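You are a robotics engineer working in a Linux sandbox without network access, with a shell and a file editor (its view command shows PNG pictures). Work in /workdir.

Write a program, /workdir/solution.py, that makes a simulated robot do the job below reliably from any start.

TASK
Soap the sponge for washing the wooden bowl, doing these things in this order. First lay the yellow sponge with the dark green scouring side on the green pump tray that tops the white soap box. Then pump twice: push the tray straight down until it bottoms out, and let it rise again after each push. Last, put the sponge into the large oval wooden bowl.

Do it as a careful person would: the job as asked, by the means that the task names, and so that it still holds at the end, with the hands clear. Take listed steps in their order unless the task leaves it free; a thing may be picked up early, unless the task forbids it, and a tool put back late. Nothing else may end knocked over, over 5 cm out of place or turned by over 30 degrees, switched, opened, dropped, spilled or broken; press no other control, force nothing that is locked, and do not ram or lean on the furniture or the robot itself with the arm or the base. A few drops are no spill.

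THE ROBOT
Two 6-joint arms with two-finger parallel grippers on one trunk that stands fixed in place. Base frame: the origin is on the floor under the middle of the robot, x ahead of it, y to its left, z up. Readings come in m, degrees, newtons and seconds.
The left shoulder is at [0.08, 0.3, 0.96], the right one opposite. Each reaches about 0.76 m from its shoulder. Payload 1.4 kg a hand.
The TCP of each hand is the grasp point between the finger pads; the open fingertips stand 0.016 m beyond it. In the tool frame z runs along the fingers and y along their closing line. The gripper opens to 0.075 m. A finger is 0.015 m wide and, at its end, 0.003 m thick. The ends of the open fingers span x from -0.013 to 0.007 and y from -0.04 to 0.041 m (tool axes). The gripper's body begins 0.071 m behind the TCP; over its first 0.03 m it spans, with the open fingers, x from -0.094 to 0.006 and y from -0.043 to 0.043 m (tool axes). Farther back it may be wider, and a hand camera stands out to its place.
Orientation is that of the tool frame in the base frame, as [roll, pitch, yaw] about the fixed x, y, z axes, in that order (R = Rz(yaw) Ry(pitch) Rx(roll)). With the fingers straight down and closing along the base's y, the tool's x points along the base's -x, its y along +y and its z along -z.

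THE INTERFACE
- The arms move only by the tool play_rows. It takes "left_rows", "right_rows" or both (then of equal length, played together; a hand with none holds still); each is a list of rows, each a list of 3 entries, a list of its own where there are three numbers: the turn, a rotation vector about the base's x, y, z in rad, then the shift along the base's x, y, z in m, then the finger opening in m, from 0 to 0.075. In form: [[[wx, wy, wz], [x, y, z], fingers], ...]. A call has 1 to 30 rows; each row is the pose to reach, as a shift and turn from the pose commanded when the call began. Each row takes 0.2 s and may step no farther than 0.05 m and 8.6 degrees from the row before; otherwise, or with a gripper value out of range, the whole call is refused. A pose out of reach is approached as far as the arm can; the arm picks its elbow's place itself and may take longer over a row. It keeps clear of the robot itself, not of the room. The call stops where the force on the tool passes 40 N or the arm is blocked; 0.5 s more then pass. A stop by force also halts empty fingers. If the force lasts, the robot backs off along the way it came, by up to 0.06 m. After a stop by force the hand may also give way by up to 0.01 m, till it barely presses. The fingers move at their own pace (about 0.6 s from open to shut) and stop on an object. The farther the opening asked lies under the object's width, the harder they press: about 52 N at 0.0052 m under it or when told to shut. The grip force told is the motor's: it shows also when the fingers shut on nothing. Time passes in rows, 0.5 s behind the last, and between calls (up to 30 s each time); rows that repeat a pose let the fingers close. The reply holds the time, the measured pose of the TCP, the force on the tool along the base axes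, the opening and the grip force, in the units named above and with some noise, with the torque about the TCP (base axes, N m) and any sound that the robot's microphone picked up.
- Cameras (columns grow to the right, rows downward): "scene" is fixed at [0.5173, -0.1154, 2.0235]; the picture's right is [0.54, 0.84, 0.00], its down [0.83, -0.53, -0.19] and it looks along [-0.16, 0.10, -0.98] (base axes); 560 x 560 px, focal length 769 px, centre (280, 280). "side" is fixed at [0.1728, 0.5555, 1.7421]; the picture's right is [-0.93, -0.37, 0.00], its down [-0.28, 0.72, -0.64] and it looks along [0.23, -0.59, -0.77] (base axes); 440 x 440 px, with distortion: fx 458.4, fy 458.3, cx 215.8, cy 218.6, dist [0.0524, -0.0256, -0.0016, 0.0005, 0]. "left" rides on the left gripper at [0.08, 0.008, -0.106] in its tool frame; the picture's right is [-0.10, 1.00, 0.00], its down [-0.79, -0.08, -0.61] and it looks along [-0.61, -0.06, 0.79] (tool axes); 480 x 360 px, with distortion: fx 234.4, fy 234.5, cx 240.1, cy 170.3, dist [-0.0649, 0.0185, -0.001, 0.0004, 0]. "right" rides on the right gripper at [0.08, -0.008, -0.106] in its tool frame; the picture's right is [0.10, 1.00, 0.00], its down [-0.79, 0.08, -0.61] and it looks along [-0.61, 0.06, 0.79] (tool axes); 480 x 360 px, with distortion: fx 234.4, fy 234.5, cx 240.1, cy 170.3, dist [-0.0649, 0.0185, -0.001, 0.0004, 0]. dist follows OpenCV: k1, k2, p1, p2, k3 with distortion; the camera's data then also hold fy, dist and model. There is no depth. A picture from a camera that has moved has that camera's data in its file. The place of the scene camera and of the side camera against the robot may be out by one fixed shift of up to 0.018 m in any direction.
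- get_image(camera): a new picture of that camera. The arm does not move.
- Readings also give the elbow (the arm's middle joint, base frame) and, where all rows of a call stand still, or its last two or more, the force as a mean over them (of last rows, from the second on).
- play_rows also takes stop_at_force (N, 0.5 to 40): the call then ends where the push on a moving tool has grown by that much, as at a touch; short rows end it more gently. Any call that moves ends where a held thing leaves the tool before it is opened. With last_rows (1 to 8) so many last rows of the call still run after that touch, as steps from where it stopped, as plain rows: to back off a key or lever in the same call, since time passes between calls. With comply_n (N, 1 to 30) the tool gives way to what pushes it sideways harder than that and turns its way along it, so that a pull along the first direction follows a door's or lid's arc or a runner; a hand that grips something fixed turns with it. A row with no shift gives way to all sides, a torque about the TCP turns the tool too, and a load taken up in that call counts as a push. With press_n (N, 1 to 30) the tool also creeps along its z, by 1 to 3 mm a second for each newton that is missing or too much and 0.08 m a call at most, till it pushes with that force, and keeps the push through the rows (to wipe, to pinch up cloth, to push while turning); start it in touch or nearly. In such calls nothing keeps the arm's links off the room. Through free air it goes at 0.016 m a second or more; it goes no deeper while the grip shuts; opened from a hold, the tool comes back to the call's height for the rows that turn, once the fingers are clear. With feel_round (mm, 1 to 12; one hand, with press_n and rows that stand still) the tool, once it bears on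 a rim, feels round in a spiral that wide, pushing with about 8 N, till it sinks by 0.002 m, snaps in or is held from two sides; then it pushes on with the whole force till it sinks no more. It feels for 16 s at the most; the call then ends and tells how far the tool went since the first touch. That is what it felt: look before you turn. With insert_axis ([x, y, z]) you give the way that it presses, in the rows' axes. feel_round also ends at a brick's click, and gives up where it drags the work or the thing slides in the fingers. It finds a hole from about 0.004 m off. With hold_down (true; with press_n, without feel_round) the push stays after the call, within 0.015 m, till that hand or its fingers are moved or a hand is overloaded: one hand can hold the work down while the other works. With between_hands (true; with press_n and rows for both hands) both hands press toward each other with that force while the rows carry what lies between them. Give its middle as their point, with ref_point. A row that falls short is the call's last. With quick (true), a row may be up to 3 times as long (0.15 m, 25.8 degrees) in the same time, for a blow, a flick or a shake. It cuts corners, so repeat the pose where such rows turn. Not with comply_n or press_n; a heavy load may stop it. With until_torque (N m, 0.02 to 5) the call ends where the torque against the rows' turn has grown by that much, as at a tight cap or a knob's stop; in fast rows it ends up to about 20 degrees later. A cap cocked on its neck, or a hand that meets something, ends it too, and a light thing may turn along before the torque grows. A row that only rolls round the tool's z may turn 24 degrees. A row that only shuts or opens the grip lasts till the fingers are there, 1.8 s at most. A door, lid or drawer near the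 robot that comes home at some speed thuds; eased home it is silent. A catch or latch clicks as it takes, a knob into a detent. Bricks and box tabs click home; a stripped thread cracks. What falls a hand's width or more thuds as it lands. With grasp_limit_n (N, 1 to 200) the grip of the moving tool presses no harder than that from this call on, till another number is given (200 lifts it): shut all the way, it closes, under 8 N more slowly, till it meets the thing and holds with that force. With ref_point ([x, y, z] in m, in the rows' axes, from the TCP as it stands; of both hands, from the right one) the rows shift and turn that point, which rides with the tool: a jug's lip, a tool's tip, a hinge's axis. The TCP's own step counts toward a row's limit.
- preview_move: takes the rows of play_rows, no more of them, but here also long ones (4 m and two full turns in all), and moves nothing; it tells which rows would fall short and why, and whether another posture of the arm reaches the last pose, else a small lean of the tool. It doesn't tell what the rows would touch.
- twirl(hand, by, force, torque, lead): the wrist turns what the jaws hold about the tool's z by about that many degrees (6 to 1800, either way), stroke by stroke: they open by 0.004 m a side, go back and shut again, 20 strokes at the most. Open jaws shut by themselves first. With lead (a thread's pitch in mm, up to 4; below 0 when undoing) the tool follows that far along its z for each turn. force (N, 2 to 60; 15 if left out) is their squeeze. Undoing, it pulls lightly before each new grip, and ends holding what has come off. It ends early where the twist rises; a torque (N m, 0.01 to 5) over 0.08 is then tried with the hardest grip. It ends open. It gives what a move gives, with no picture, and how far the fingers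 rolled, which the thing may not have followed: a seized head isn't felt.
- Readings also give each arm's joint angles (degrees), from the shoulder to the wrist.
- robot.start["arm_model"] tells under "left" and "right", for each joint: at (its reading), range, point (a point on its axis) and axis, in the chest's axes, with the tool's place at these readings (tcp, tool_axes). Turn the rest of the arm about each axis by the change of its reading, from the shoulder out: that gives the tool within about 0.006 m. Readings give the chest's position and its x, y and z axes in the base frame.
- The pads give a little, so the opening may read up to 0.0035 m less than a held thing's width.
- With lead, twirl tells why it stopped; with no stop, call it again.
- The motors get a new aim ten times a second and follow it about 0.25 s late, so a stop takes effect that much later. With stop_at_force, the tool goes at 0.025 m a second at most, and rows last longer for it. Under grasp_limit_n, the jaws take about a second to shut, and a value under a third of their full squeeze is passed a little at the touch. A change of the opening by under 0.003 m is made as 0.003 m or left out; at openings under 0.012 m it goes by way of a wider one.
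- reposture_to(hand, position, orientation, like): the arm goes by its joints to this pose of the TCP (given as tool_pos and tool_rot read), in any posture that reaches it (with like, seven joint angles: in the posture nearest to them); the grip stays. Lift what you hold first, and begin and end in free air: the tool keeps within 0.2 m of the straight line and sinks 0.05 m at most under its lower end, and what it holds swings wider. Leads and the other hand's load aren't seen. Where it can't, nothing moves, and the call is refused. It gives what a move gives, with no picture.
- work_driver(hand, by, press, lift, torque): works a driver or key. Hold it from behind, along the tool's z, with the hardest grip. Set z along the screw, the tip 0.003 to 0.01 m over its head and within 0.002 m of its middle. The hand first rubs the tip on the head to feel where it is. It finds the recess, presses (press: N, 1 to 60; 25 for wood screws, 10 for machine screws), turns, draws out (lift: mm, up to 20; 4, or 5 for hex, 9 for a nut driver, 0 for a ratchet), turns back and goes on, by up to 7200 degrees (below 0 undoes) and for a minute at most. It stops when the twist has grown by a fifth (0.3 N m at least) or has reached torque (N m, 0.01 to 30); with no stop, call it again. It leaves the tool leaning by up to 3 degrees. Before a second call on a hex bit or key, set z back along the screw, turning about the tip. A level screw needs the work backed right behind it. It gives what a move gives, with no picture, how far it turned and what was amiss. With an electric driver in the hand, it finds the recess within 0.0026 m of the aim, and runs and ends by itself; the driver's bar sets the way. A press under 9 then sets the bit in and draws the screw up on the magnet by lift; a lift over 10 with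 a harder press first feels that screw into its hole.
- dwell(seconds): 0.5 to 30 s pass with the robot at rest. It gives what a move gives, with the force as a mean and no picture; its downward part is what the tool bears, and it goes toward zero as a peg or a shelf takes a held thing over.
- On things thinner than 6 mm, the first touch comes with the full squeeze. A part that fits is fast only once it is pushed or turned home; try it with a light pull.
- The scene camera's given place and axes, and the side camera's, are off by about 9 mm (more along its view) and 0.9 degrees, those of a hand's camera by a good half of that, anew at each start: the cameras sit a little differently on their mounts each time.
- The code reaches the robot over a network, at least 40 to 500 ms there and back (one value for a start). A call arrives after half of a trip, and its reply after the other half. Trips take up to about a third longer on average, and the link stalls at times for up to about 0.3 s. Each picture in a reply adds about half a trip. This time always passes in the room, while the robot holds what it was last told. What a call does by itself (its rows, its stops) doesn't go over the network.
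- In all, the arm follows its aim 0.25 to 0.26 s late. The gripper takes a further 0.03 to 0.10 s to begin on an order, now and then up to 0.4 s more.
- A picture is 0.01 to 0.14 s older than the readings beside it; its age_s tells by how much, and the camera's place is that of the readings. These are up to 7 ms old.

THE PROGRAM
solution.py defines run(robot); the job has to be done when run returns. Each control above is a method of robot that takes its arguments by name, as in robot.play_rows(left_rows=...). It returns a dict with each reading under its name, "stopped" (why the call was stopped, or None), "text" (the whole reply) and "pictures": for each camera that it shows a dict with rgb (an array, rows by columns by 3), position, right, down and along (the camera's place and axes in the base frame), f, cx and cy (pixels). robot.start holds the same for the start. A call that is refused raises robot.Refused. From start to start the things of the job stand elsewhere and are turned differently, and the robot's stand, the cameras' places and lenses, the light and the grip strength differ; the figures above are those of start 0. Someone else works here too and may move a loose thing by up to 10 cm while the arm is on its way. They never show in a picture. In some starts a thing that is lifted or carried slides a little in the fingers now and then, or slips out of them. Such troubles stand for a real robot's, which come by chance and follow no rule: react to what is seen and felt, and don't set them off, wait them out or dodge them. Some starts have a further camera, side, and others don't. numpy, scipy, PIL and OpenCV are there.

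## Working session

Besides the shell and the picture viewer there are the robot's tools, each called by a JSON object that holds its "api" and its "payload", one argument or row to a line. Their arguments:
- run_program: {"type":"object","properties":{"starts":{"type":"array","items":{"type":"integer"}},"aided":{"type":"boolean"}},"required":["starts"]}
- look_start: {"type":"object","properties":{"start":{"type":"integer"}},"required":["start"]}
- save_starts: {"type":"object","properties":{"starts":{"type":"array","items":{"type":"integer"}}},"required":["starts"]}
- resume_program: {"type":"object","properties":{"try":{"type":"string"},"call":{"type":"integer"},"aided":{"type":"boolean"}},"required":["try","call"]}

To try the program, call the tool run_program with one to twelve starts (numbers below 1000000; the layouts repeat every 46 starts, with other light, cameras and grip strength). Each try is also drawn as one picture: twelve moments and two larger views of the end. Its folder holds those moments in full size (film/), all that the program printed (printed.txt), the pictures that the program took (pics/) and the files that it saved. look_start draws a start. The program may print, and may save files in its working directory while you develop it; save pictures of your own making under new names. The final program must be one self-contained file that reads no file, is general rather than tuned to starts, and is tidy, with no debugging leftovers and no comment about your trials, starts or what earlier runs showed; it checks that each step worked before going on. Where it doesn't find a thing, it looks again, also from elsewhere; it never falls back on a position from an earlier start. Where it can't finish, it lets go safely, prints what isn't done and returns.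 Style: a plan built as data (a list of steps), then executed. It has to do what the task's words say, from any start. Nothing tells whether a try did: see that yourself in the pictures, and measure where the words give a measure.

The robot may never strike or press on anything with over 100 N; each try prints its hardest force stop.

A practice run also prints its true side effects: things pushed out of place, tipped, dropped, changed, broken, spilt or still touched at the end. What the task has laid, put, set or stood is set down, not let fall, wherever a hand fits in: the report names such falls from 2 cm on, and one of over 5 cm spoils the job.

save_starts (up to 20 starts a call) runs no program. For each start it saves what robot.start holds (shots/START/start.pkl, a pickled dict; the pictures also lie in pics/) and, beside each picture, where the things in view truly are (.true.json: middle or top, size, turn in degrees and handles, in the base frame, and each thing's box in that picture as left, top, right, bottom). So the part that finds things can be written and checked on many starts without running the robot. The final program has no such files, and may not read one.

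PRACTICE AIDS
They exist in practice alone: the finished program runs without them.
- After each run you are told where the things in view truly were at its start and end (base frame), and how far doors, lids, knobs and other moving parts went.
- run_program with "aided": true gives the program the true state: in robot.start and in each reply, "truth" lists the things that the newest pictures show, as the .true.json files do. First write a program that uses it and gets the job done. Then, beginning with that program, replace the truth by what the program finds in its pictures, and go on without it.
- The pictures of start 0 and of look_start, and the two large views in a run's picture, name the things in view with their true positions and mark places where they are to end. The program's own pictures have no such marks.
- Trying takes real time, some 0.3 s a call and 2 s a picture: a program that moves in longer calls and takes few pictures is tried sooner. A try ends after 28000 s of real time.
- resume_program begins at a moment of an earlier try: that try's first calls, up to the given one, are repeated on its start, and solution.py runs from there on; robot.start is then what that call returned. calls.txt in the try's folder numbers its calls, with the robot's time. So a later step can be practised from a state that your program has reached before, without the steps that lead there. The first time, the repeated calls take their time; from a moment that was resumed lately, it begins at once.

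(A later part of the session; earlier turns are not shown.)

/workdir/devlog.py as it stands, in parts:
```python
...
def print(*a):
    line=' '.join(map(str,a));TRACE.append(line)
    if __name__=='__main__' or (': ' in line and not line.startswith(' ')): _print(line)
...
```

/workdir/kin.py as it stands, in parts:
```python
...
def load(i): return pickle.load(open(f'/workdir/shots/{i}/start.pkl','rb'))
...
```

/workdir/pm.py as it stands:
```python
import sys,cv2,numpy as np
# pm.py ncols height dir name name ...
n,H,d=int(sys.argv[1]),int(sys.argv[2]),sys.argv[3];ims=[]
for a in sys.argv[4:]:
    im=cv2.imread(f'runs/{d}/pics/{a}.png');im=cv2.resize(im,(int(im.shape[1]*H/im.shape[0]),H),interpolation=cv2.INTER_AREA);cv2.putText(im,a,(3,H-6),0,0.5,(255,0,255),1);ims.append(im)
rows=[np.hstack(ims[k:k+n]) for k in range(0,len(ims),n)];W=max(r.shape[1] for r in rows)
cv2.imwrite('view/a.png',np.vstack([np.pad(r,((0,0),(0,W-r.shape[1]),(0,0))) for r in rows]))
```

View /workdir/view/a.png

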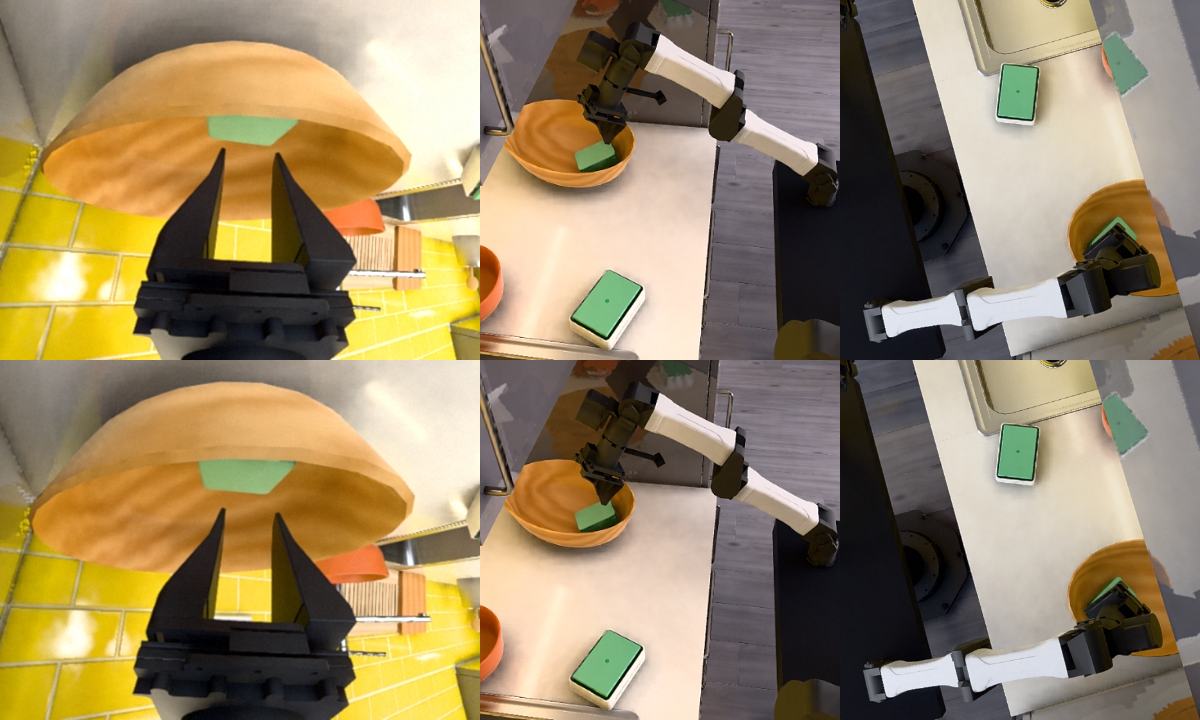

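```bash
cd /workdir && for s in 303 305 307 309 311; do echo $s $(ls runs/046_start$s/pics | grep png | sed 's/.png//;s/_left/l/;s/_right/r/;s/_scene/c/;s/_side/s/'); done; cat > legrep.py <<'E'
import glob,pickle,sys,numpy as np
for d in sorted(sum([glob.glob(f'runs/{p}') for p in sys.argv[1:]],[])):
    L=pickle.load(open(d+'/log.pkl','rb'));tr=open(d+'/trace.txt').read().split('\n')
    rel=[l for l in tr if ' release ' in l][-1];i=int(rel.split()[0]);h={'r':'right','l':'left'}[rel.split()[2]];o=[]
    for n,k,r in L[i:]:
        if n!='play_rows': continue
        o.append('%.0f/%.0fN/z%.0f'%(r[h+'_joint angles'][3],np.linalg.norm(r[h+'_wrist_force']),1000*r[h+'_tool_pos'][2]-910))
        if r[h+'_finger_gap']<0.05: break
    print(d[5:],*o)
E
python legrep.py '044*' '043*'
```

```text
303 000l 000r 000c 000s 007c 008s 009l 010r 014r 018r 020r 030r 034r 036r 040r 047r 048r 055l 064l 066l 078l 082l 084l 088l 099l 102l 109l 110l 116r 121r 124r 135r 136c 137s 140c 141s 143c 144s 147c 148s 163r
305 000l 000r 000c 000s 004c 005s 006l 007r 012r 015r 020r 032r 036r 043r 044r 050l 052l 055l 066l 072l 074l 078l 085l 086l 089l 102l 105l 115l 119l 122l 125l 139l 142l 149l 150l 156r 159r 162r 170r 171c 172s 175c 176s 178r 179c 180s 182c 183s 185r 186c 187s 189c 190s 192c 193s 194l 195r 197r 198c 199s 201c 202s 204c 205s 208c 209s 221r
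307 000l 000r 000c 000s 008c 009s 010l 011r 016l 022l 025l 036l 041l 044l 047l 055l 056l 063c 064s 065l 066r 070l 088l 092l 107l 111l 116l 120l 125l 139l 142l 149l 150l 156r 160r 162r 171r 172c 173s 175c 176s 178c 179s 182c 183s 196r
309 000l 000r 000c 000s 004c 005s 006l 007r 011r 018r 022r 027r 037r 041r 043r 047r 054r 055r 062l 076l 080l 090l 096r 100r 106r 114r 126r 130r 136r 137r 141c 142s 143l 144r 148r 151r 155r 164r 165c 166s 168c 169s 171c 172s 177c 178s 192r
311 000l 000r 000c 000s 007c 008s 009l 010r 015r 021r 023r 035r 039c 040s 041l 042r 046r 049r 055r 061r 064r 072r 073r 076r 089r 092r 106r 110r 115r 120r 129r 130c 131s 133c 134s 136c 137s 141c 142s 157r
043_start100 29/4N/z79 29/10N/z80 26/3N/z92 34/8N/z119 40/15N/z141 41/8N/z140
043_start104 29/1N/z102 30/8N/z98 34/13N/z115 39/10N/z147 45/14N/z163 46/9N/z164
043_start106 33/1N/z60 30/6N/z64 27/4N/z71 28/7N/z102 28/10N/z129 30/2N/z127
043_start114 32/1N/z100 29/15N/z115 31/9N/z111 39/2N/z140 44/13N/z167 44/7N/z167
043_start238 33/5N/z64 27/5N/z77 34/12N/z71 36/14N/z102 37/12N/z129 38/2N/z130
043_start244 32/3N/z61 25/13N/z58 31/8N/z64 30/9N/z95 34/1N/z122 34/2N/z127
043_start80 28/3N/z67 30/1N/z67 25/8N/z81 33/10N/z107 37/6N/z122 37/3N/z122
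043_start89 76/3N/z66 73/4N/z77 69/1N/z94 63/8N/z116 54/12N/z144 53/1N/z145
044_start104 31/8N/z102 30/8N/z104 30/6N/z109 34/7N/z121 32/14N/z137 34/7N/z124 41/12N/z134 40/2N/z143 46/8N/z168 46/6N/z169
044_start106 32/3N/z63 26/4N/z66 31/10N/z69 31/5N/z80 32/1N/z86 41/2N/z96 40/2N/z100 43/6N/z132 44/10N/z127 44/6N/z126
044_start238 26/6N/z76 30/13N/z73 26/6N/z91 33/11N/z97 34/11N/z104 37/7N/z135 40/7N/z129 40/2N/z130
044_start244 38/4N/z64 35/2N/z66 29/1N/z71 37/4N/z73 36/2N/z82 37/12N/z88 36/4N/z93 38/10N/z90 35/11N/z104 40/3N/z127 41/3N/z129
044_start60 31/3N/z56 29/12N/z63 28/6N/z69 29/4N/z74 30/11N/z65 28/5N/z71 24/7N/z91 32/8N/z82 23/8N/z88 30/10N/z98 19/6N/z121 23/2N/z120
044_start80 27/3N/z63 28/1N/z70 30/2N/z77 25/9N/z84 28/4N/z78 23/5N/z91 36/8N/z109 34/2N/z134 35/3N/z138
044_start81 35/11N/z75 30/15N/z89 32/16N/z94 31/0N/z96 29/11N/z117 33/11N/z95 31/5N/z107 30/9N/z128 31/13N/z124 28/10N/z139 25/8N/z150 27/9N/z154
044_start92 34/10N/z73 31/6N/z82 32/15N/z86 33/7N/z98 36/12N/z122 38/9N/z115 40/9N/z145 42/2N/z144
```

```bash
cd /workdir && python pm.py 7 190 046_start305 170_right 171_scene 172_side 175_scene 176_side 178_right 182_scene 183_side 185_right 189_scene 190_side 197_right 201_scene 202_side && cp view/a.png view/p1.png && python pm.py 6 170 046_start307 036_left 041_left 044_left 047_left 056_left 070_left && cp view/a.png view/p2.png && python pm.py 6 170 046_start309 114_right 126_right 130_right 136_right 137_right 148_right && cp view/a.png view/p3.png && python pm.py 6 170 046_start311 023_right 035_right 039_scene 042_right 046_right 055_right && cp view/a.png view/p4.png && python - <<'E'
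import cv2,numpy as np
ims=[cv2.imread(f'view/p{k}.png') for k in (1,2,3,4)];W=max(i.shape[1] for i in ims)
cv2.imwrite('view/a.png',np.vstack([np.pad(i,((0,6),(0,W-i.shape[1]),(0,0))) for i in ims]))
E
```

```text
(no output)
```

View /workdir/view/a.png

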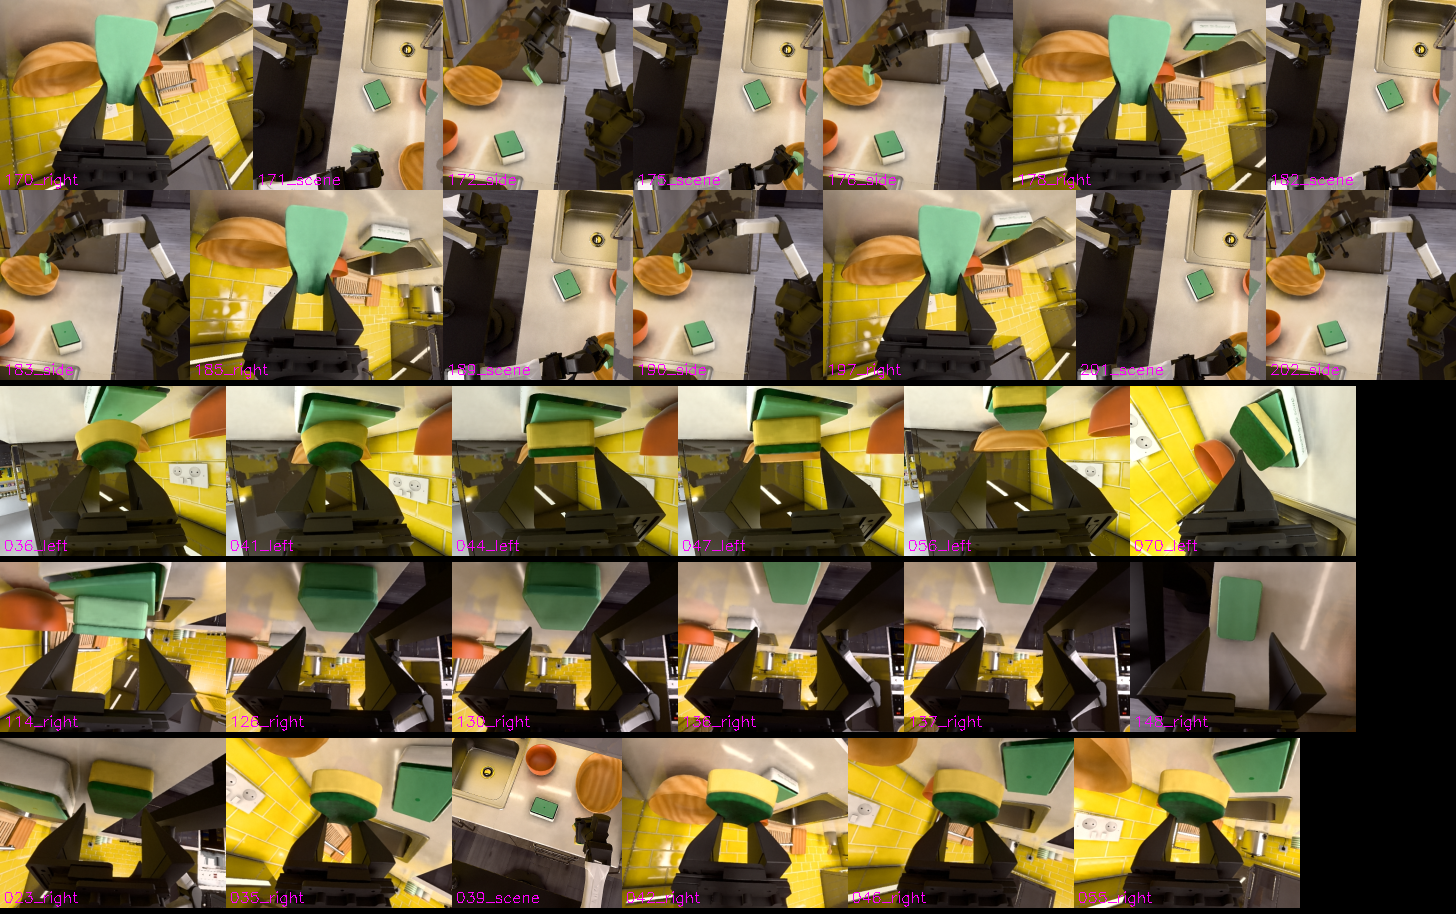

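```bash
cd /workdir && cmp solution.py runs/046_start300/solution.py && echo same && wc -l k_*.py solution.py && grep -n "def leave_in_bowl" -A 45 k_job.py
```

```text
same
    34 k_aided.py
   198 k_eyes.py
   428 k_job.py
    70 k_kin.py
   183 k_move.py
   246 k_plan.py
   273 k_see.py
   157 k_view.py
   190 k_world.py
  1737 solution.py
  3516 total
328:    def leave_in_bowl(self, arm, away):
329-        """Let go, draw back, and feel with the fingers whether the sponge has come along; if so, put it back."""
330-        tool, held = arm.tool, arm.held
331-        self.room.sponge = tool @ held
332-        for attempt in range(1, 4):
333-            self.release(arm)
334-            for share in (0.0, 0.25, 0.55, 1.0):
335-                arm.move(tool.shifted(0.01 * UP + share * away), 0.005)
336-            arm.grip(PINCH)
337-            print("  left", away, arm["finger_gap"], arm["grip_force"]) #DBG
338-            if not arm.holding():
339-                return
340-            arm.held = held
341-            arm.set_on(tool.shifted(0.15 * attempt * away))
342-        raise Setback("the sponge does not come off the fingers")
343-
344-    def put_in_bowl(self):
345-        """Set the sponge down inside the bowl, and look in after it."""
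346-        room = self.room
347-        if not self.carrier and bowl_reach(room.bowl.local(room.sponge.pos)) < 0.9:
348-            self.in_bowl = True
349-            return
350-        arm = self.carrier or self.fetch(self.bowl_goal())
351-        for look in range(3):
352-            rim, out = self.near_rim(arm)
353-            facing = Pose(rim - 0.12 * out, tool_axes(heading_of(out), np.radians(30)))
354-            self.look_from(arm, facing, room.bowl.carry(SHAPES["bowl"][::5]), [0.1])
355-            arm.link.robot.hold("vantage", arm) #DBG
356-            confirmed = self.eyes.close_up("bowl", arm.hand, *self.eyes.fixed) < 0.025 and look > 0
357-            tools, cost = bowl_release(room, arm.hand, arm.held[None], breed=60)
358-            print("bowl", cost.round(1), "drop %.0f" % (1000 * bowl_settling(room.bowl.inverted() @ tools[0] @ arm.held)[0]), np.degrees(room.joints_for(arm.hand, tools[0])[0]).round(), (tools[0] @ arm.held).pos, (tools[0] @ arm.held).rot[2]) #DBG
359-            if np.isinf(cost[0]):
360-                self.put_aside(arm)
361-                raise Setback("the bowl cannot be reached with this grasp")
362-            way_back, away = arm.joints, bowl_exit(room, arm.hand, tools[0])
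363-            if self.dip_into_bowl(arm, tools[0], away, confirmed):
364-                break
365-        else:
366-            raise Setback("the bowl does not stay where it is")
367-        self.leave_in_bowl(arm, away)
368-        arm.go(way_back)
369-        sideways = Pose(rim + 0.05 * UP, tool_axes(heading_of(out), 1.0, 0.0, np.pi / 2 * SIDE[arm.hand]))
370-        self.look_from(arm, sideways, room.sponge.carry(SHAPES["sponge"][::20]), [0.08], steep=0.95)
371-        self.in_bowl = self.eyes.sees_sponge_in_bowl(arm.hand)
372-        if not self.in_bowl:
373-            raise Setback("the sponge is not to be seen in the bowl")
```

```bash
cd /workdir && cat k_job.py
```

```text
# ---------------------------------------------------------------- the job
PARKED = np.radians([0, -38, 110, 85, 0, 0])
# Poses to survey from, for the left hand: place, heading and tilt in degrees.
LOOKOUTS = [([0.23, 0.205, 1.17], -25, 38), ([0.33, 0.11, 1.12], -28, 28), ([0.43, 0.21, 1.16], -8, 44)]
RELAY_COST = 7.0  # for setting the sponge down on the way and taking it anew
MOVED = 0.035  # a sponge that is seen so far from where it was needs a new plan
# The sponge gives more than the tray travels: a push has bottomed out at this depth, or sooner by so much a newton.
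BOTTOM_DEPTH, DEPTH_PER_NEWTON = 0.035, 0.0012


class Job:
    """The steps of the job, and what is known of their outcome."""

    def __init__(self, robot):
        link, self.room = Link(robot), Room()
        self.arms = {hand: Arm(link, self.room, hand) for hand in HANDS}
        self.eyes = Eyes(link, self.arms, self.room)
        self.oriented = self.in_bowl = False
        self.strokes = 0

    @property
    def carrier(self):
        return next((arm for arm in self.arms.values() if arm.held is not None), None)

    def park(self, arm):
        if np.abs(arm.joints - PARKED).max() > 0.15:
            arm.go(PARKED)

    def travel(self, arm, tool, gap=None):
        self.park(self.arms[HANDS[arm.hand == "left"]])
        arm.go(self.room.joints_for(arm.hand, tool)[0], gap)

    def look_from(self, arm, near, points, reaches, steep=0.6):
        """Go where the hand's camera sees most of the points, within the least of these distances that allows it."""
        for reach in reaches:
            tool, share = vantage(self.room, arm.hand, near, arm.held, self.eyes.mount[arm.hand], points, reach, steep)
            if share > 0.57:
                break
        self.travel(arm, tool)

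    def look_out(self, arm, place, heading, tilt):
        """Go to a pose for surveying. A held sponge stays low over the worktop, and the hand off the furniture."""
        room, side = self.room, SIDE[arm.hand]
        place = np.array(place) * [1, side, 1]
        if arm.held is not None:
            place = np.array([max(place[0], room.front + 0.02), place[1] - 0.06, 1.09])
        if place[0] > 0.28:
            place[1] = max(place[1], room.right_end() + 0.14)
        q = room.joints_for(arm.hand, Pose(place, tool_axes(np.radians(heading) * side, np.radians(tilt))))[0]
        if room.clearance(arm.hand, q, OPEN, arm.held)[1].min() > -0.005:
            arm.go(q, OPEN if arm.held is None else None)

    def rise(self, arm):
        """Lift a hand that is low over the worktop straight up."""
        tool = arm.tool
        if tool.pos[2] < WORKTOP + 0.09 and (self.room.bowl is None or bowl_reach(self.room.bowl.local(tool.pos)) > 1):
            arm.line(tool.shifted(UP * max(WORKTOP + 0.06 - tool.pos[2], 0.04)), 0.02)

    # -- handling the sponge
    def spot_sponge(self, arm):
        """Look for the sponge with a hand that is poised over it, if need be from elsewhere; tells how far it lies
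        from where it was. The hand comes back unless the sponge has been moved."""
        try:
            return self.eyes.close_up("sponge", arm.hand)
        except Setback:
            poised = arm.tool
        above = poised.shifted(0.025 * UP)
        self.look_from(arm, above, self.room.sponge.carry(SHAPES["sponge"][::20]), [0.08], steep=0.8)
        print("  elsewhere", (1000 * (arm.tool.pos - poised.pos)).round(), np.degrees(angle_between(arm.tool.rot, poised.rot)).round()) #DBG
        moved = self.eyes.close_up("sponge", arm.hand)
        if moved < MOVED:
            self.travel(arm, above)
            arm.move(poised, 0.003)
        return moved

    def aim(self, arm, grasp):
        """Lead the open fingertips to either side of the sponge; tells whether the grasp still suits how it lies."""
        room, expected, drift, doubted = self.room, self.room.sponge, np.zeros(3), False
        height = HOVER if sees_end_only(grasp) else 0.036
        self.travel(arm, over(expected, grasp, HOVER), OPEN)
        for look in range(6):
            confirmed = self.spot_sponge(arm) < 0.008 and doubted
            moved, turned = np.linalg.norm(room.sponge.pos - expected.pos), angle_between(room.sponge.rot, expected.rot)
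            if moved > MOVED or turned > 0.3:
                return False
            poised, across = over(room.sponge.shifted(drift), grasp, height), room.sponge.rot[:, 1]
            if not (arm.reaches(poised) and arm.reaches(room.sponge @ grasp)):
                return False
            off, askew = np.abs((arm.tool.pos - poised.pos) @ room.sponge.rot), angle_between(arm.tool.rot, poised.rot)
            print("  off", (off * 1000).round(), np.degrees(angle_between(arm.tool.rot, poised.rot)).round()) #DBG
            if np.all(off < [0.01, 0.003 + 0.0005 * look, 0.01]) and askew < 0.06 + 0.015 * look:
                for stage in np.arange(height - 0.016, 0.015, -0.012):
                    arm.move(over(room.sponge.shifted(drift), grasp, stage), 0.004)
                shift = self.eyes.glance("sponge", arm.hand)
                doubted = shift is None
                if confirmed or not doubted:
                    drift = drift if doubted else across * (across @ shift)
                    poised = over(room.sponge.shifted(drift), grasp, height)
                    print("  lateral %.1f" % (1000 * across @ (arm.tool.pos - poised.pos))) #DBG
                    if abs(across @ (arm.tool.pos - poised.pos)) < 0.003 + 0.0003 * look:
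                        break
            arm.move(poised)
        room.sponge = room.sponge.shifted(drift)
        return True

    def pick(self, arm, grasp):
        """The sponge bulges when it is pinched, so it is lifted off before the full squeeze."""
        if not self.aim(arm, grasp):
            return False
        arm.move(self.room.sponge @ grasp, 0.003)
        arm.link.robot.before(arm, self.room.sponge @ grasp) #DBG
        arm.grip(TOUCH)
        held = arm.tool.inverted() @ self.room.sponge
        arm.link.robot.before(arm, self.room.sponge @ grasp) #DBG
        arm.line(arm.tool.shifted(0.014 * UP))
        arm.grip(PINCH)
        if arm.holding() and arm["grip_force"] < 6:
            arm.link.robot.before(arm, self.room.sponge @ grasp) #DBG
            arm.grip(PINCH - 0.008)
        arm.held = Pose(held.pos * [1, 0, 1], held.rot)
        arm.link.robot.hold("gripped", arm) #DBG
        arm.check(None)
        lifted = arm.tool.shifted(0.03 * UP)
        if arm.line(lifted) and arm.holding():
            arm.line(lifted)
        arm.check(None)
        arm.link.robot.hold("lifted", arm) #DBG
        return True

    def lower(self, arm, pose):
        """The sponge stops just short of its seat, because the lightest push would work the pump."""
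        grasp = arm.held.inverted()
        self.travel(arm, over(pose, grasp, 0.035))
        arm.sink((pose @ grasp).shifted(0.009 * UP), 0.005)

    def release(self, arm):
        arm.link.robot.hold("release", arm) #DBG
        arm.held = None
        arm.grip(OPEN)

    def draw_off(self, arm):
        """Take the open fingers away from the sponge in short legs, keeping them centred on it; tells their way."""
        sponge, tool, way = self.room.sponge, arm.tool, []
        across, out = sponge.rot[:, 1], way_out(tool, sponge)
        for height in (0.0, 0.008, 0.016, 0.024, 0.033, 0.045, HOVER):
            shift = self.eyes.glance("sponge", arm.hand) if height in (0.0, 0.016) else None
            if shift is not None:
                tool = tool.shifted(across * (across @ (sponge.pos + shift - tool.pos - 0.012 * tool.rot[:, 2])))
            way.append(tool.shifted(height * out))
            arm.line(way[-1], 0.004)
            print("  leg %.0f: out %.0f side %.1f" % (1000 * height, 1000 * out @ (arm.tool.pos - tool.pos), 1000 * across @ (arm.tool.pos - tool.pos))) #DBG
        return way

    def leave(self, arm, seat):
        """A fingertip can catch the sponge's edge and lift it. If it shows there, or looks too near, it is put back."""
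        room, misread = self.room, self.room.misread[arm.hand]
        seat = seat.shifted(((arm.tool @ arm.held).pos - seat.pos) * [1, 1, 0])
        self.release(arm)
        way = []
        for attempt in range(3):
            room.sponge, room.misread[arm.hand] = seat, misread
            for tool in reversed(way):
                arm.move(tool, 0.003)
                print("  back", (1000 * (arm.tool.pos - tool.pos) @ seat.rot).round(1)) #DBG
            way = self.draw_off(arm)
            if attempt < 2 and self.eyes.sees_sponge_caught(arm.hand):
                continue
            self.eyes.close_up("sponge", arm.hand)
            if room.misread[arm.hand].pos[2] < misread.pos[2] + 0.014:
                break

    def set_down(self, arm, seats, seat_cost):
        choice = laying(self.room, arm, seats, seat_cost)
        if choice is None:
            raise Setback("there is no free place for the sponge")
        seat, pose = choice
        self.lower(arm, pose)
        self.leave(arm, seat)

    def put_aside(self, arm):
        seats = worktop_seats(self.room)
        self.set_down(arm, seats, 10 * np.linalg.norm(seats.pos - arm.tool.pos, axis=1))

    def fetch(self, goal):
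        """Take the sponge with a grasp that suits the goal's costs, by way of a place on the worktop if need be."""
        room = self.room
        if all(np.isinf(goal[hand].min()) for hand in HANDS):
            raise Setback("the sponge's next place lies out of reach")
        for _ in range(6):
            if afloat(room.sponge, room.box):
                raise Setback("the sponge or the soap box has been moved")
            start = {hand: access(room, hand, room.sponge) + GRASP_COST for hand in HANDS}
            direct = {hand: start[hand] + goal[hand] for hand in HANDS}
            seats = worktop_seats(room)
            there = {hand: access(room, hand, seats) for hand in HANDS}
            onward = np.min([np.min(there[hand] + GRASP_COST + goal[hand], 1) for hand in HANDS], 0)
            relay = {hand: start[hand] + aslant(there[hand]) + onward[:, None] + RELAY_COST for hand in HANDS}
            taker, helper = (min(HANDS, key=lambda hand: cost[hand].min(initial=np.inf)) for cost in (direct, relay))
            print("fetch", taker, direct[taker].min().round(1), np.degrees(np.arccos(-GRASPS.rot[direct[taker].argmin(), 2, 2])).round(), GRASPS.pos[direct[taker].argmin(), 0], "relay", helper, relay[helper].min(initial=np.inf).round(1)) #DBG
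            if relay[helper].min(initial=np.inf) < direct[taker].min():
                if self.pick(self.arms[helper], GRASPS[relay[helper].min(0).argmin()]):
                    self.set_down(self.arms[helper], seats, onward)
            elif np.isinf(direct[taker].min()):
                self.draw_nearer()
            elif self.pick(self.arms[taker], GRASPS[direct[taker].argmin()]):
                return self.arms[taker]
        raise Setback("no grasp on the sponge was found")

    def draw_nearer(self):
        """Hook the fingertips behind a sponge that no hand can take as it lies, and pull it over the worktop."""
        room = self.room
        cost, hand, hook, pull = cheapest(sweep(room, hand, quarter) for hand in HANDS for quarter in range(4))
        print("sweep", cost, hand, pull, np.degrees(np.arccos(-(room.sponge @ hook).rot[2, 2]))) #DBG
        if np.isinf(cost):
            raise Setback("the sponge lies out of reach")
        arm = self.arms[hand]
        self.travel(arm, (room.sponge @ hook).shifted(HOVER * UP + 0.5 * pull), SHUT)
        if self.spot_sponge(arm) < MOVED:
            tool = room.sponge @ hook
            arm.move(tool.shifted(0.026 * UP), 0.004)
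            arm.move(tool, 0.003)
            arm.link.robot.get_image(camera=hand) #DBG
            arm.move(tool.shifted(pull), 0.01)
            arm.link.robot.get_image(camera=hand) #DBG
            room.sponge = room.sponge.shifted(0.9 * pull)
            arm.line(arm.tool.shifted(HOVER * UP))
            self.eyes.close_up("sponge", hand)

    def bowl_goal(self):
        """For each hand and grasp, the cost of putting the sponge into the bowl."""
        return {hand: bowl_release(self.room, hand, HOLDS)[1][HOLD_OF] for hand in HANDS}

    # -- the steps
    def find_things(self):
        """Survey the worktop, from one lookout after another until all things have been seen."""
        carrier, missing = self.carrier, {"sponge", "box", "bowl"}
        for lookout in LOOKOUTS:
            for arm in [carrier] if carrier else sorted(self.arms.values(), key=lambda a: -a.tool.pos[0]):
                self.rise(arm)
                self.look_out(arm, *lookout)
            missing &= self.eyes.survey(with_sponge=carrier is None)
            if not missing:
                self.oriented = True
                return
        raise Setback("not to be seen: the " + " and the ".join(sorted(missing)))

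    def lay_on_tray(self):
        """Lay the sponge on the tray, turned so that it can be taken on to the bowl."""
        room = self.room
        seats, askew = tray_seats(room)
        bowl_goal = self.bowl_goal()
        onward = np.min([access(room, hand, seats) + GRASP_COST + bowl_goal[hand] for hand in HANDS], (0, 2))
        askew = askew + np.minimum(onward - min(onward.min(), 99), RELAY_COST)
        tray_goal = {hand: np.min(aslant(access(room, hand, seats)) + askew[:, None], 0) for hand in HANDS}
        arm = self.carrier or self.fetch(tray_goal)

        def best_seat():
            choice = laying(room, arm, tray_seats(room)[0], askew)
            if choice is None:
                self.put_aside(arm)
                raise Setback("the tray cannot be reached with this grasp")
            return choice

        for look in range(3):
            self.look_from(arm, best_seat()[1] @ arm.held.inverted(), room.box.carry(TRAY_FACE), [0.1, 0.13, 0.16])
            arm.link.robot.hold("vantage", arm) #DBG
            confirmed = self.eyes.close_up("box", arm.hand) < 0.015 and look > 0
            seat, pose = best_seat()
            self.lower(arm, pose)
            if confirmed or self.eyes.glance("box", arm.hand) is not None:
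                return self.leave(arm, seat)
            arm.check(arm.line(arm.tool.shifted(0.04 * UP)))

    def pump(self):
        """One stroke through the sponge. It counts if soap came, and if the sponge has stayed on the tray."""
        room = self.room
        if self.carrier or not room.sponge_on_tray():
            return self.lay_on_tray()
        expected = room.sponge
        _, hand, tool = cheapest(press(room, hand, self.arms[hand].tool) for hand in HANDS)
        arm = self.arms[hand]
        aside = 0.04 * UP + 0.015 * level_unit((tool @ self.eyes.mount[hand]).pos - tool.pos)
        self.travel(arm, tool.shifted(aside), SHUT)
        self.spot_sponge(arm)
        if not room.sponge_on_tray():
            raise Setback("the sponge or the soap box has been moved")
        if not self.eyes.soaped:
            self.strokes = 0
        tool = tool.shifted(room.sponge.pos - expected.pos)
        arm.move(tool.shifted(0.012 * UP), 0.003)
        arm.play(arm.reading[None], rest=2)
        idle, poised = arm["wrist_force"][2], arm.ordered
        stopped = arm.line(tool.shifted(-0.032 * UP), 0.008, rest=3)
        for _ in range(10):
            depth, force = tool.pos[2] - arm.tool.pos[2], arm["wrist_force"][2] - idle
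            print("  push %s tilt %.0f: %.1f mm %.1f N" % (hand, np.degrees(np.arccos(-tool.rot[2, 2])), depth * 1000, force), arm.link.robot.tray()) #DBG
            if stopped or depth + DEPTH_PER_NEWTON * force > BOTTOM_DEPTH:
                break
            stopped = arm.line(Pose(tool.pos * [1, 1, 0] + (arm.tool.pos[2] - 0.012) * UP, tool.rot), 0.006, rest=3)
        self.strokes += depth > 0.012
        if stopped:
            arm.line(arm.tool.shifted(0.04 * UP))
        else:
            arm.retrace(poised.shifted(0.015 * UP))
        arm.move(tool.shifted(aside), 0.008)
        if self.eyes.close_up("sponge", hand) > 0.03:
            self.strokes -= depth > 0.012

    def near_rim(self, arm):
        """The point of the bowl's rim that faces an arm, and the level direction from the arm to the bowl."""
        bowl = self.room.bowl
        out = level_unit(bowl.pos - arm_base(arm.hand))
        return bowl.pos - out / bowl_reach(out @ bowl.rot) + BOWL[2] * UP, out

    def dip_into_bowl(self, arm, tool, away, sure):
        """Bring the sponge over the rim, down, and to rest; tells whether the bowl kept its place all the while."""
        path = arm.way_to(self.room.joints_for(arm.hand, tool.shifted(0.4 * away))[0])
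        high = (arm.tool_at(path) @ arm.held).pos[:, 2] > WORKTOP + BOWL[2] + 0.035
        rest = tool.shifted(-0.005 * hangs(tool @ arm.held) * UP)
        for move, goal in ((arm.go, path[np.flatnonzero(high).max(initial=0)]), (arm.go, path[-1]), (arm.set_on, rest)):
            move(goal)
            if not (sure or self.eyes.bowl_has_stayed()):
                return False
        return True

    def leave_in_bowl(self, arm, away):
        """Let go, draw back, and feel with the fingers whether the sponge has come along; if so, put it back."""
        tool, held = arm.tool, arm.held
        self.room.sponge = tool @ held
        for attempt in range(1, 4):
            self.release(arm)
            for share in (0.0, 0.25, 0.55, 1.0):
                arm.move(tool.shifted(0.01 * UP + share * away), 0.005)
            arm.grip(PINCH)
            print("  left", away, arm["finger_gap"], arm["grip_force"]) #DBG
            if not arm.holding():
                return
            arm.held = held
            arm.set_on(tool.shifted(0.15 * attempt * away))
        raise Setback("the sponge does not come off the fingers")

    def put_in_bowl(self):
        """Set the sponge down inside the bowl, and look in after it."""
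        room = self.room
        if not self.carrier and bowl_reach(room.bowl.local(room.sponge.pos)) < 0.9:
            self.in_bowl = True
            return
        arm = self.carrier or self.fetch(self.bowl_goal())
        for look in range(3):
            rim, out = self.near_rim(arm)
            facing = Pose(rim - 0.12 * out, tool_axes(heading_of(out), np.radians(30)))
            self.look_from(arm, facing, room.bowl.carry(SHAPES["bowl"][::5]), [0.1])
            arm.link.robot.hold("vantage", arm) #DBG
            confirmed = self.eyes.close_up("bowl", arm.hand, *self.eyes.fixed) < 0.025 and look > 0
            tools, cost = bowl_release(room, arm.hand, arm.held[None], breed=60)
            print("bowl", cost.round(1), "drop %.0f" % (1000 * bowl_settling(room.bowl.inverted() @ tools[0] @ arm.held)[0]), np.degrees(room.joints_for(arm.hand, tools[0])[0]).round(), (tools[0] @ arm.held).pos, (tools[0] @ arm.held).rot[2]) #DBG
            if np.isinf(cost[0]):
                self.put_aside(arm)
                raise Setback("the bowl cannot be reached with this grasp")
            way_back, away = arm.joints, bowl_exit(room, arm.hand, tools[0])
            if self.dip_into_bowl(arm, tools[0], away, confirmed):
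                break
        else:
            raise Setback("the bowl does not stay where it is")
        self.leave_in_bowl(arm, away)
        arm.go(way_back)
        sideways = Pose(rim + 0.05 * UP, tool_axes(heading_of(out), 1.0, 0.0, np.pi / 2 * SIDE[arm.hand]))
        self.look_from(arm, sideways, room.sponge.carry(SHAPES["sponge"][::20]), [0.08], steep=0.95)
        self.in_bowl = self.eyes.sees_sponge_in_bowl(arm.hand)
        if not self.in_bowl:
            raise Setback("the sponge is not to be seen in the bowl")

    def clear_hands(self):
        for arm in sorted(self.arms.values(), key=lambda a: -a.tool.pos[0]):
            self.rise(arm)
            self.park(arm)

    def hands_clear(self):
        return all(np.abs(arm.joints - PARKED).max() <= 0.15 for arm in self.arms.values())

    # -- running the plan
    def carry_out(self, name, act, done):
        """Work at one step until its check holds; tells whether it came to that."""
        for _ in range(8):
            try:
                if not self.oriented:
                    self.find_things()
                if not done(self):
                    act(self)
            except (Setback, ValueError, cv2.error) as setback:  # the last two: an outline too poor to be fitted
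                print(f"{name}: {setback}")
                self.oriented = False
            if self.oriented and done(self):
                return True
        return False

    def give_up(self):
        """Set the sponge down if it is in a hand, and take the hands away."""
        for action in (lambda: self.carrier and self.put_aside(self.carrier), self.clear_hands):
            try:
                action()
            except Setback as setback:
                print(setback)


# Each step: what it is, how it is done, and how to tell that it worked.
PLAN = [
    ("find the sponge, the soap box and the bowl", Job.find_things, lambda job: job.oriented),
    ("lay the sponge on the tray", Job.lay_on_tray, lambda job: not job.carrier and job.room.sponge_on_tray()),
    ("pump the first time", Job.pump, lambda job: job.strokes >= 1 and job.eyes.soaped),
    ("pump the second time", Job.pump, lambda job: job.strokes >= 2),
    ("put the sponge into the bowl", Job.put_in_bowl, lambda job: job.in_bowl),
    ("take the hands clear", Job.clear_hands, Job.hands_clear),
]


def run(robot):
    job = Job(robot)
    for number, step in enumerate(PLAN):
        robot.mark(step[0]) #DBG
        if not job.carry_out(*step):
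            job.give_up()
            undone = PLAN[number:-1] if job.hands_clear() else PLAN[number:]
            print("Not done:", "; ".join(name for name, _, _ in undone) or "nothing")
            return
    print("Done: the sponge is soaped and lies in the bowl.")
```

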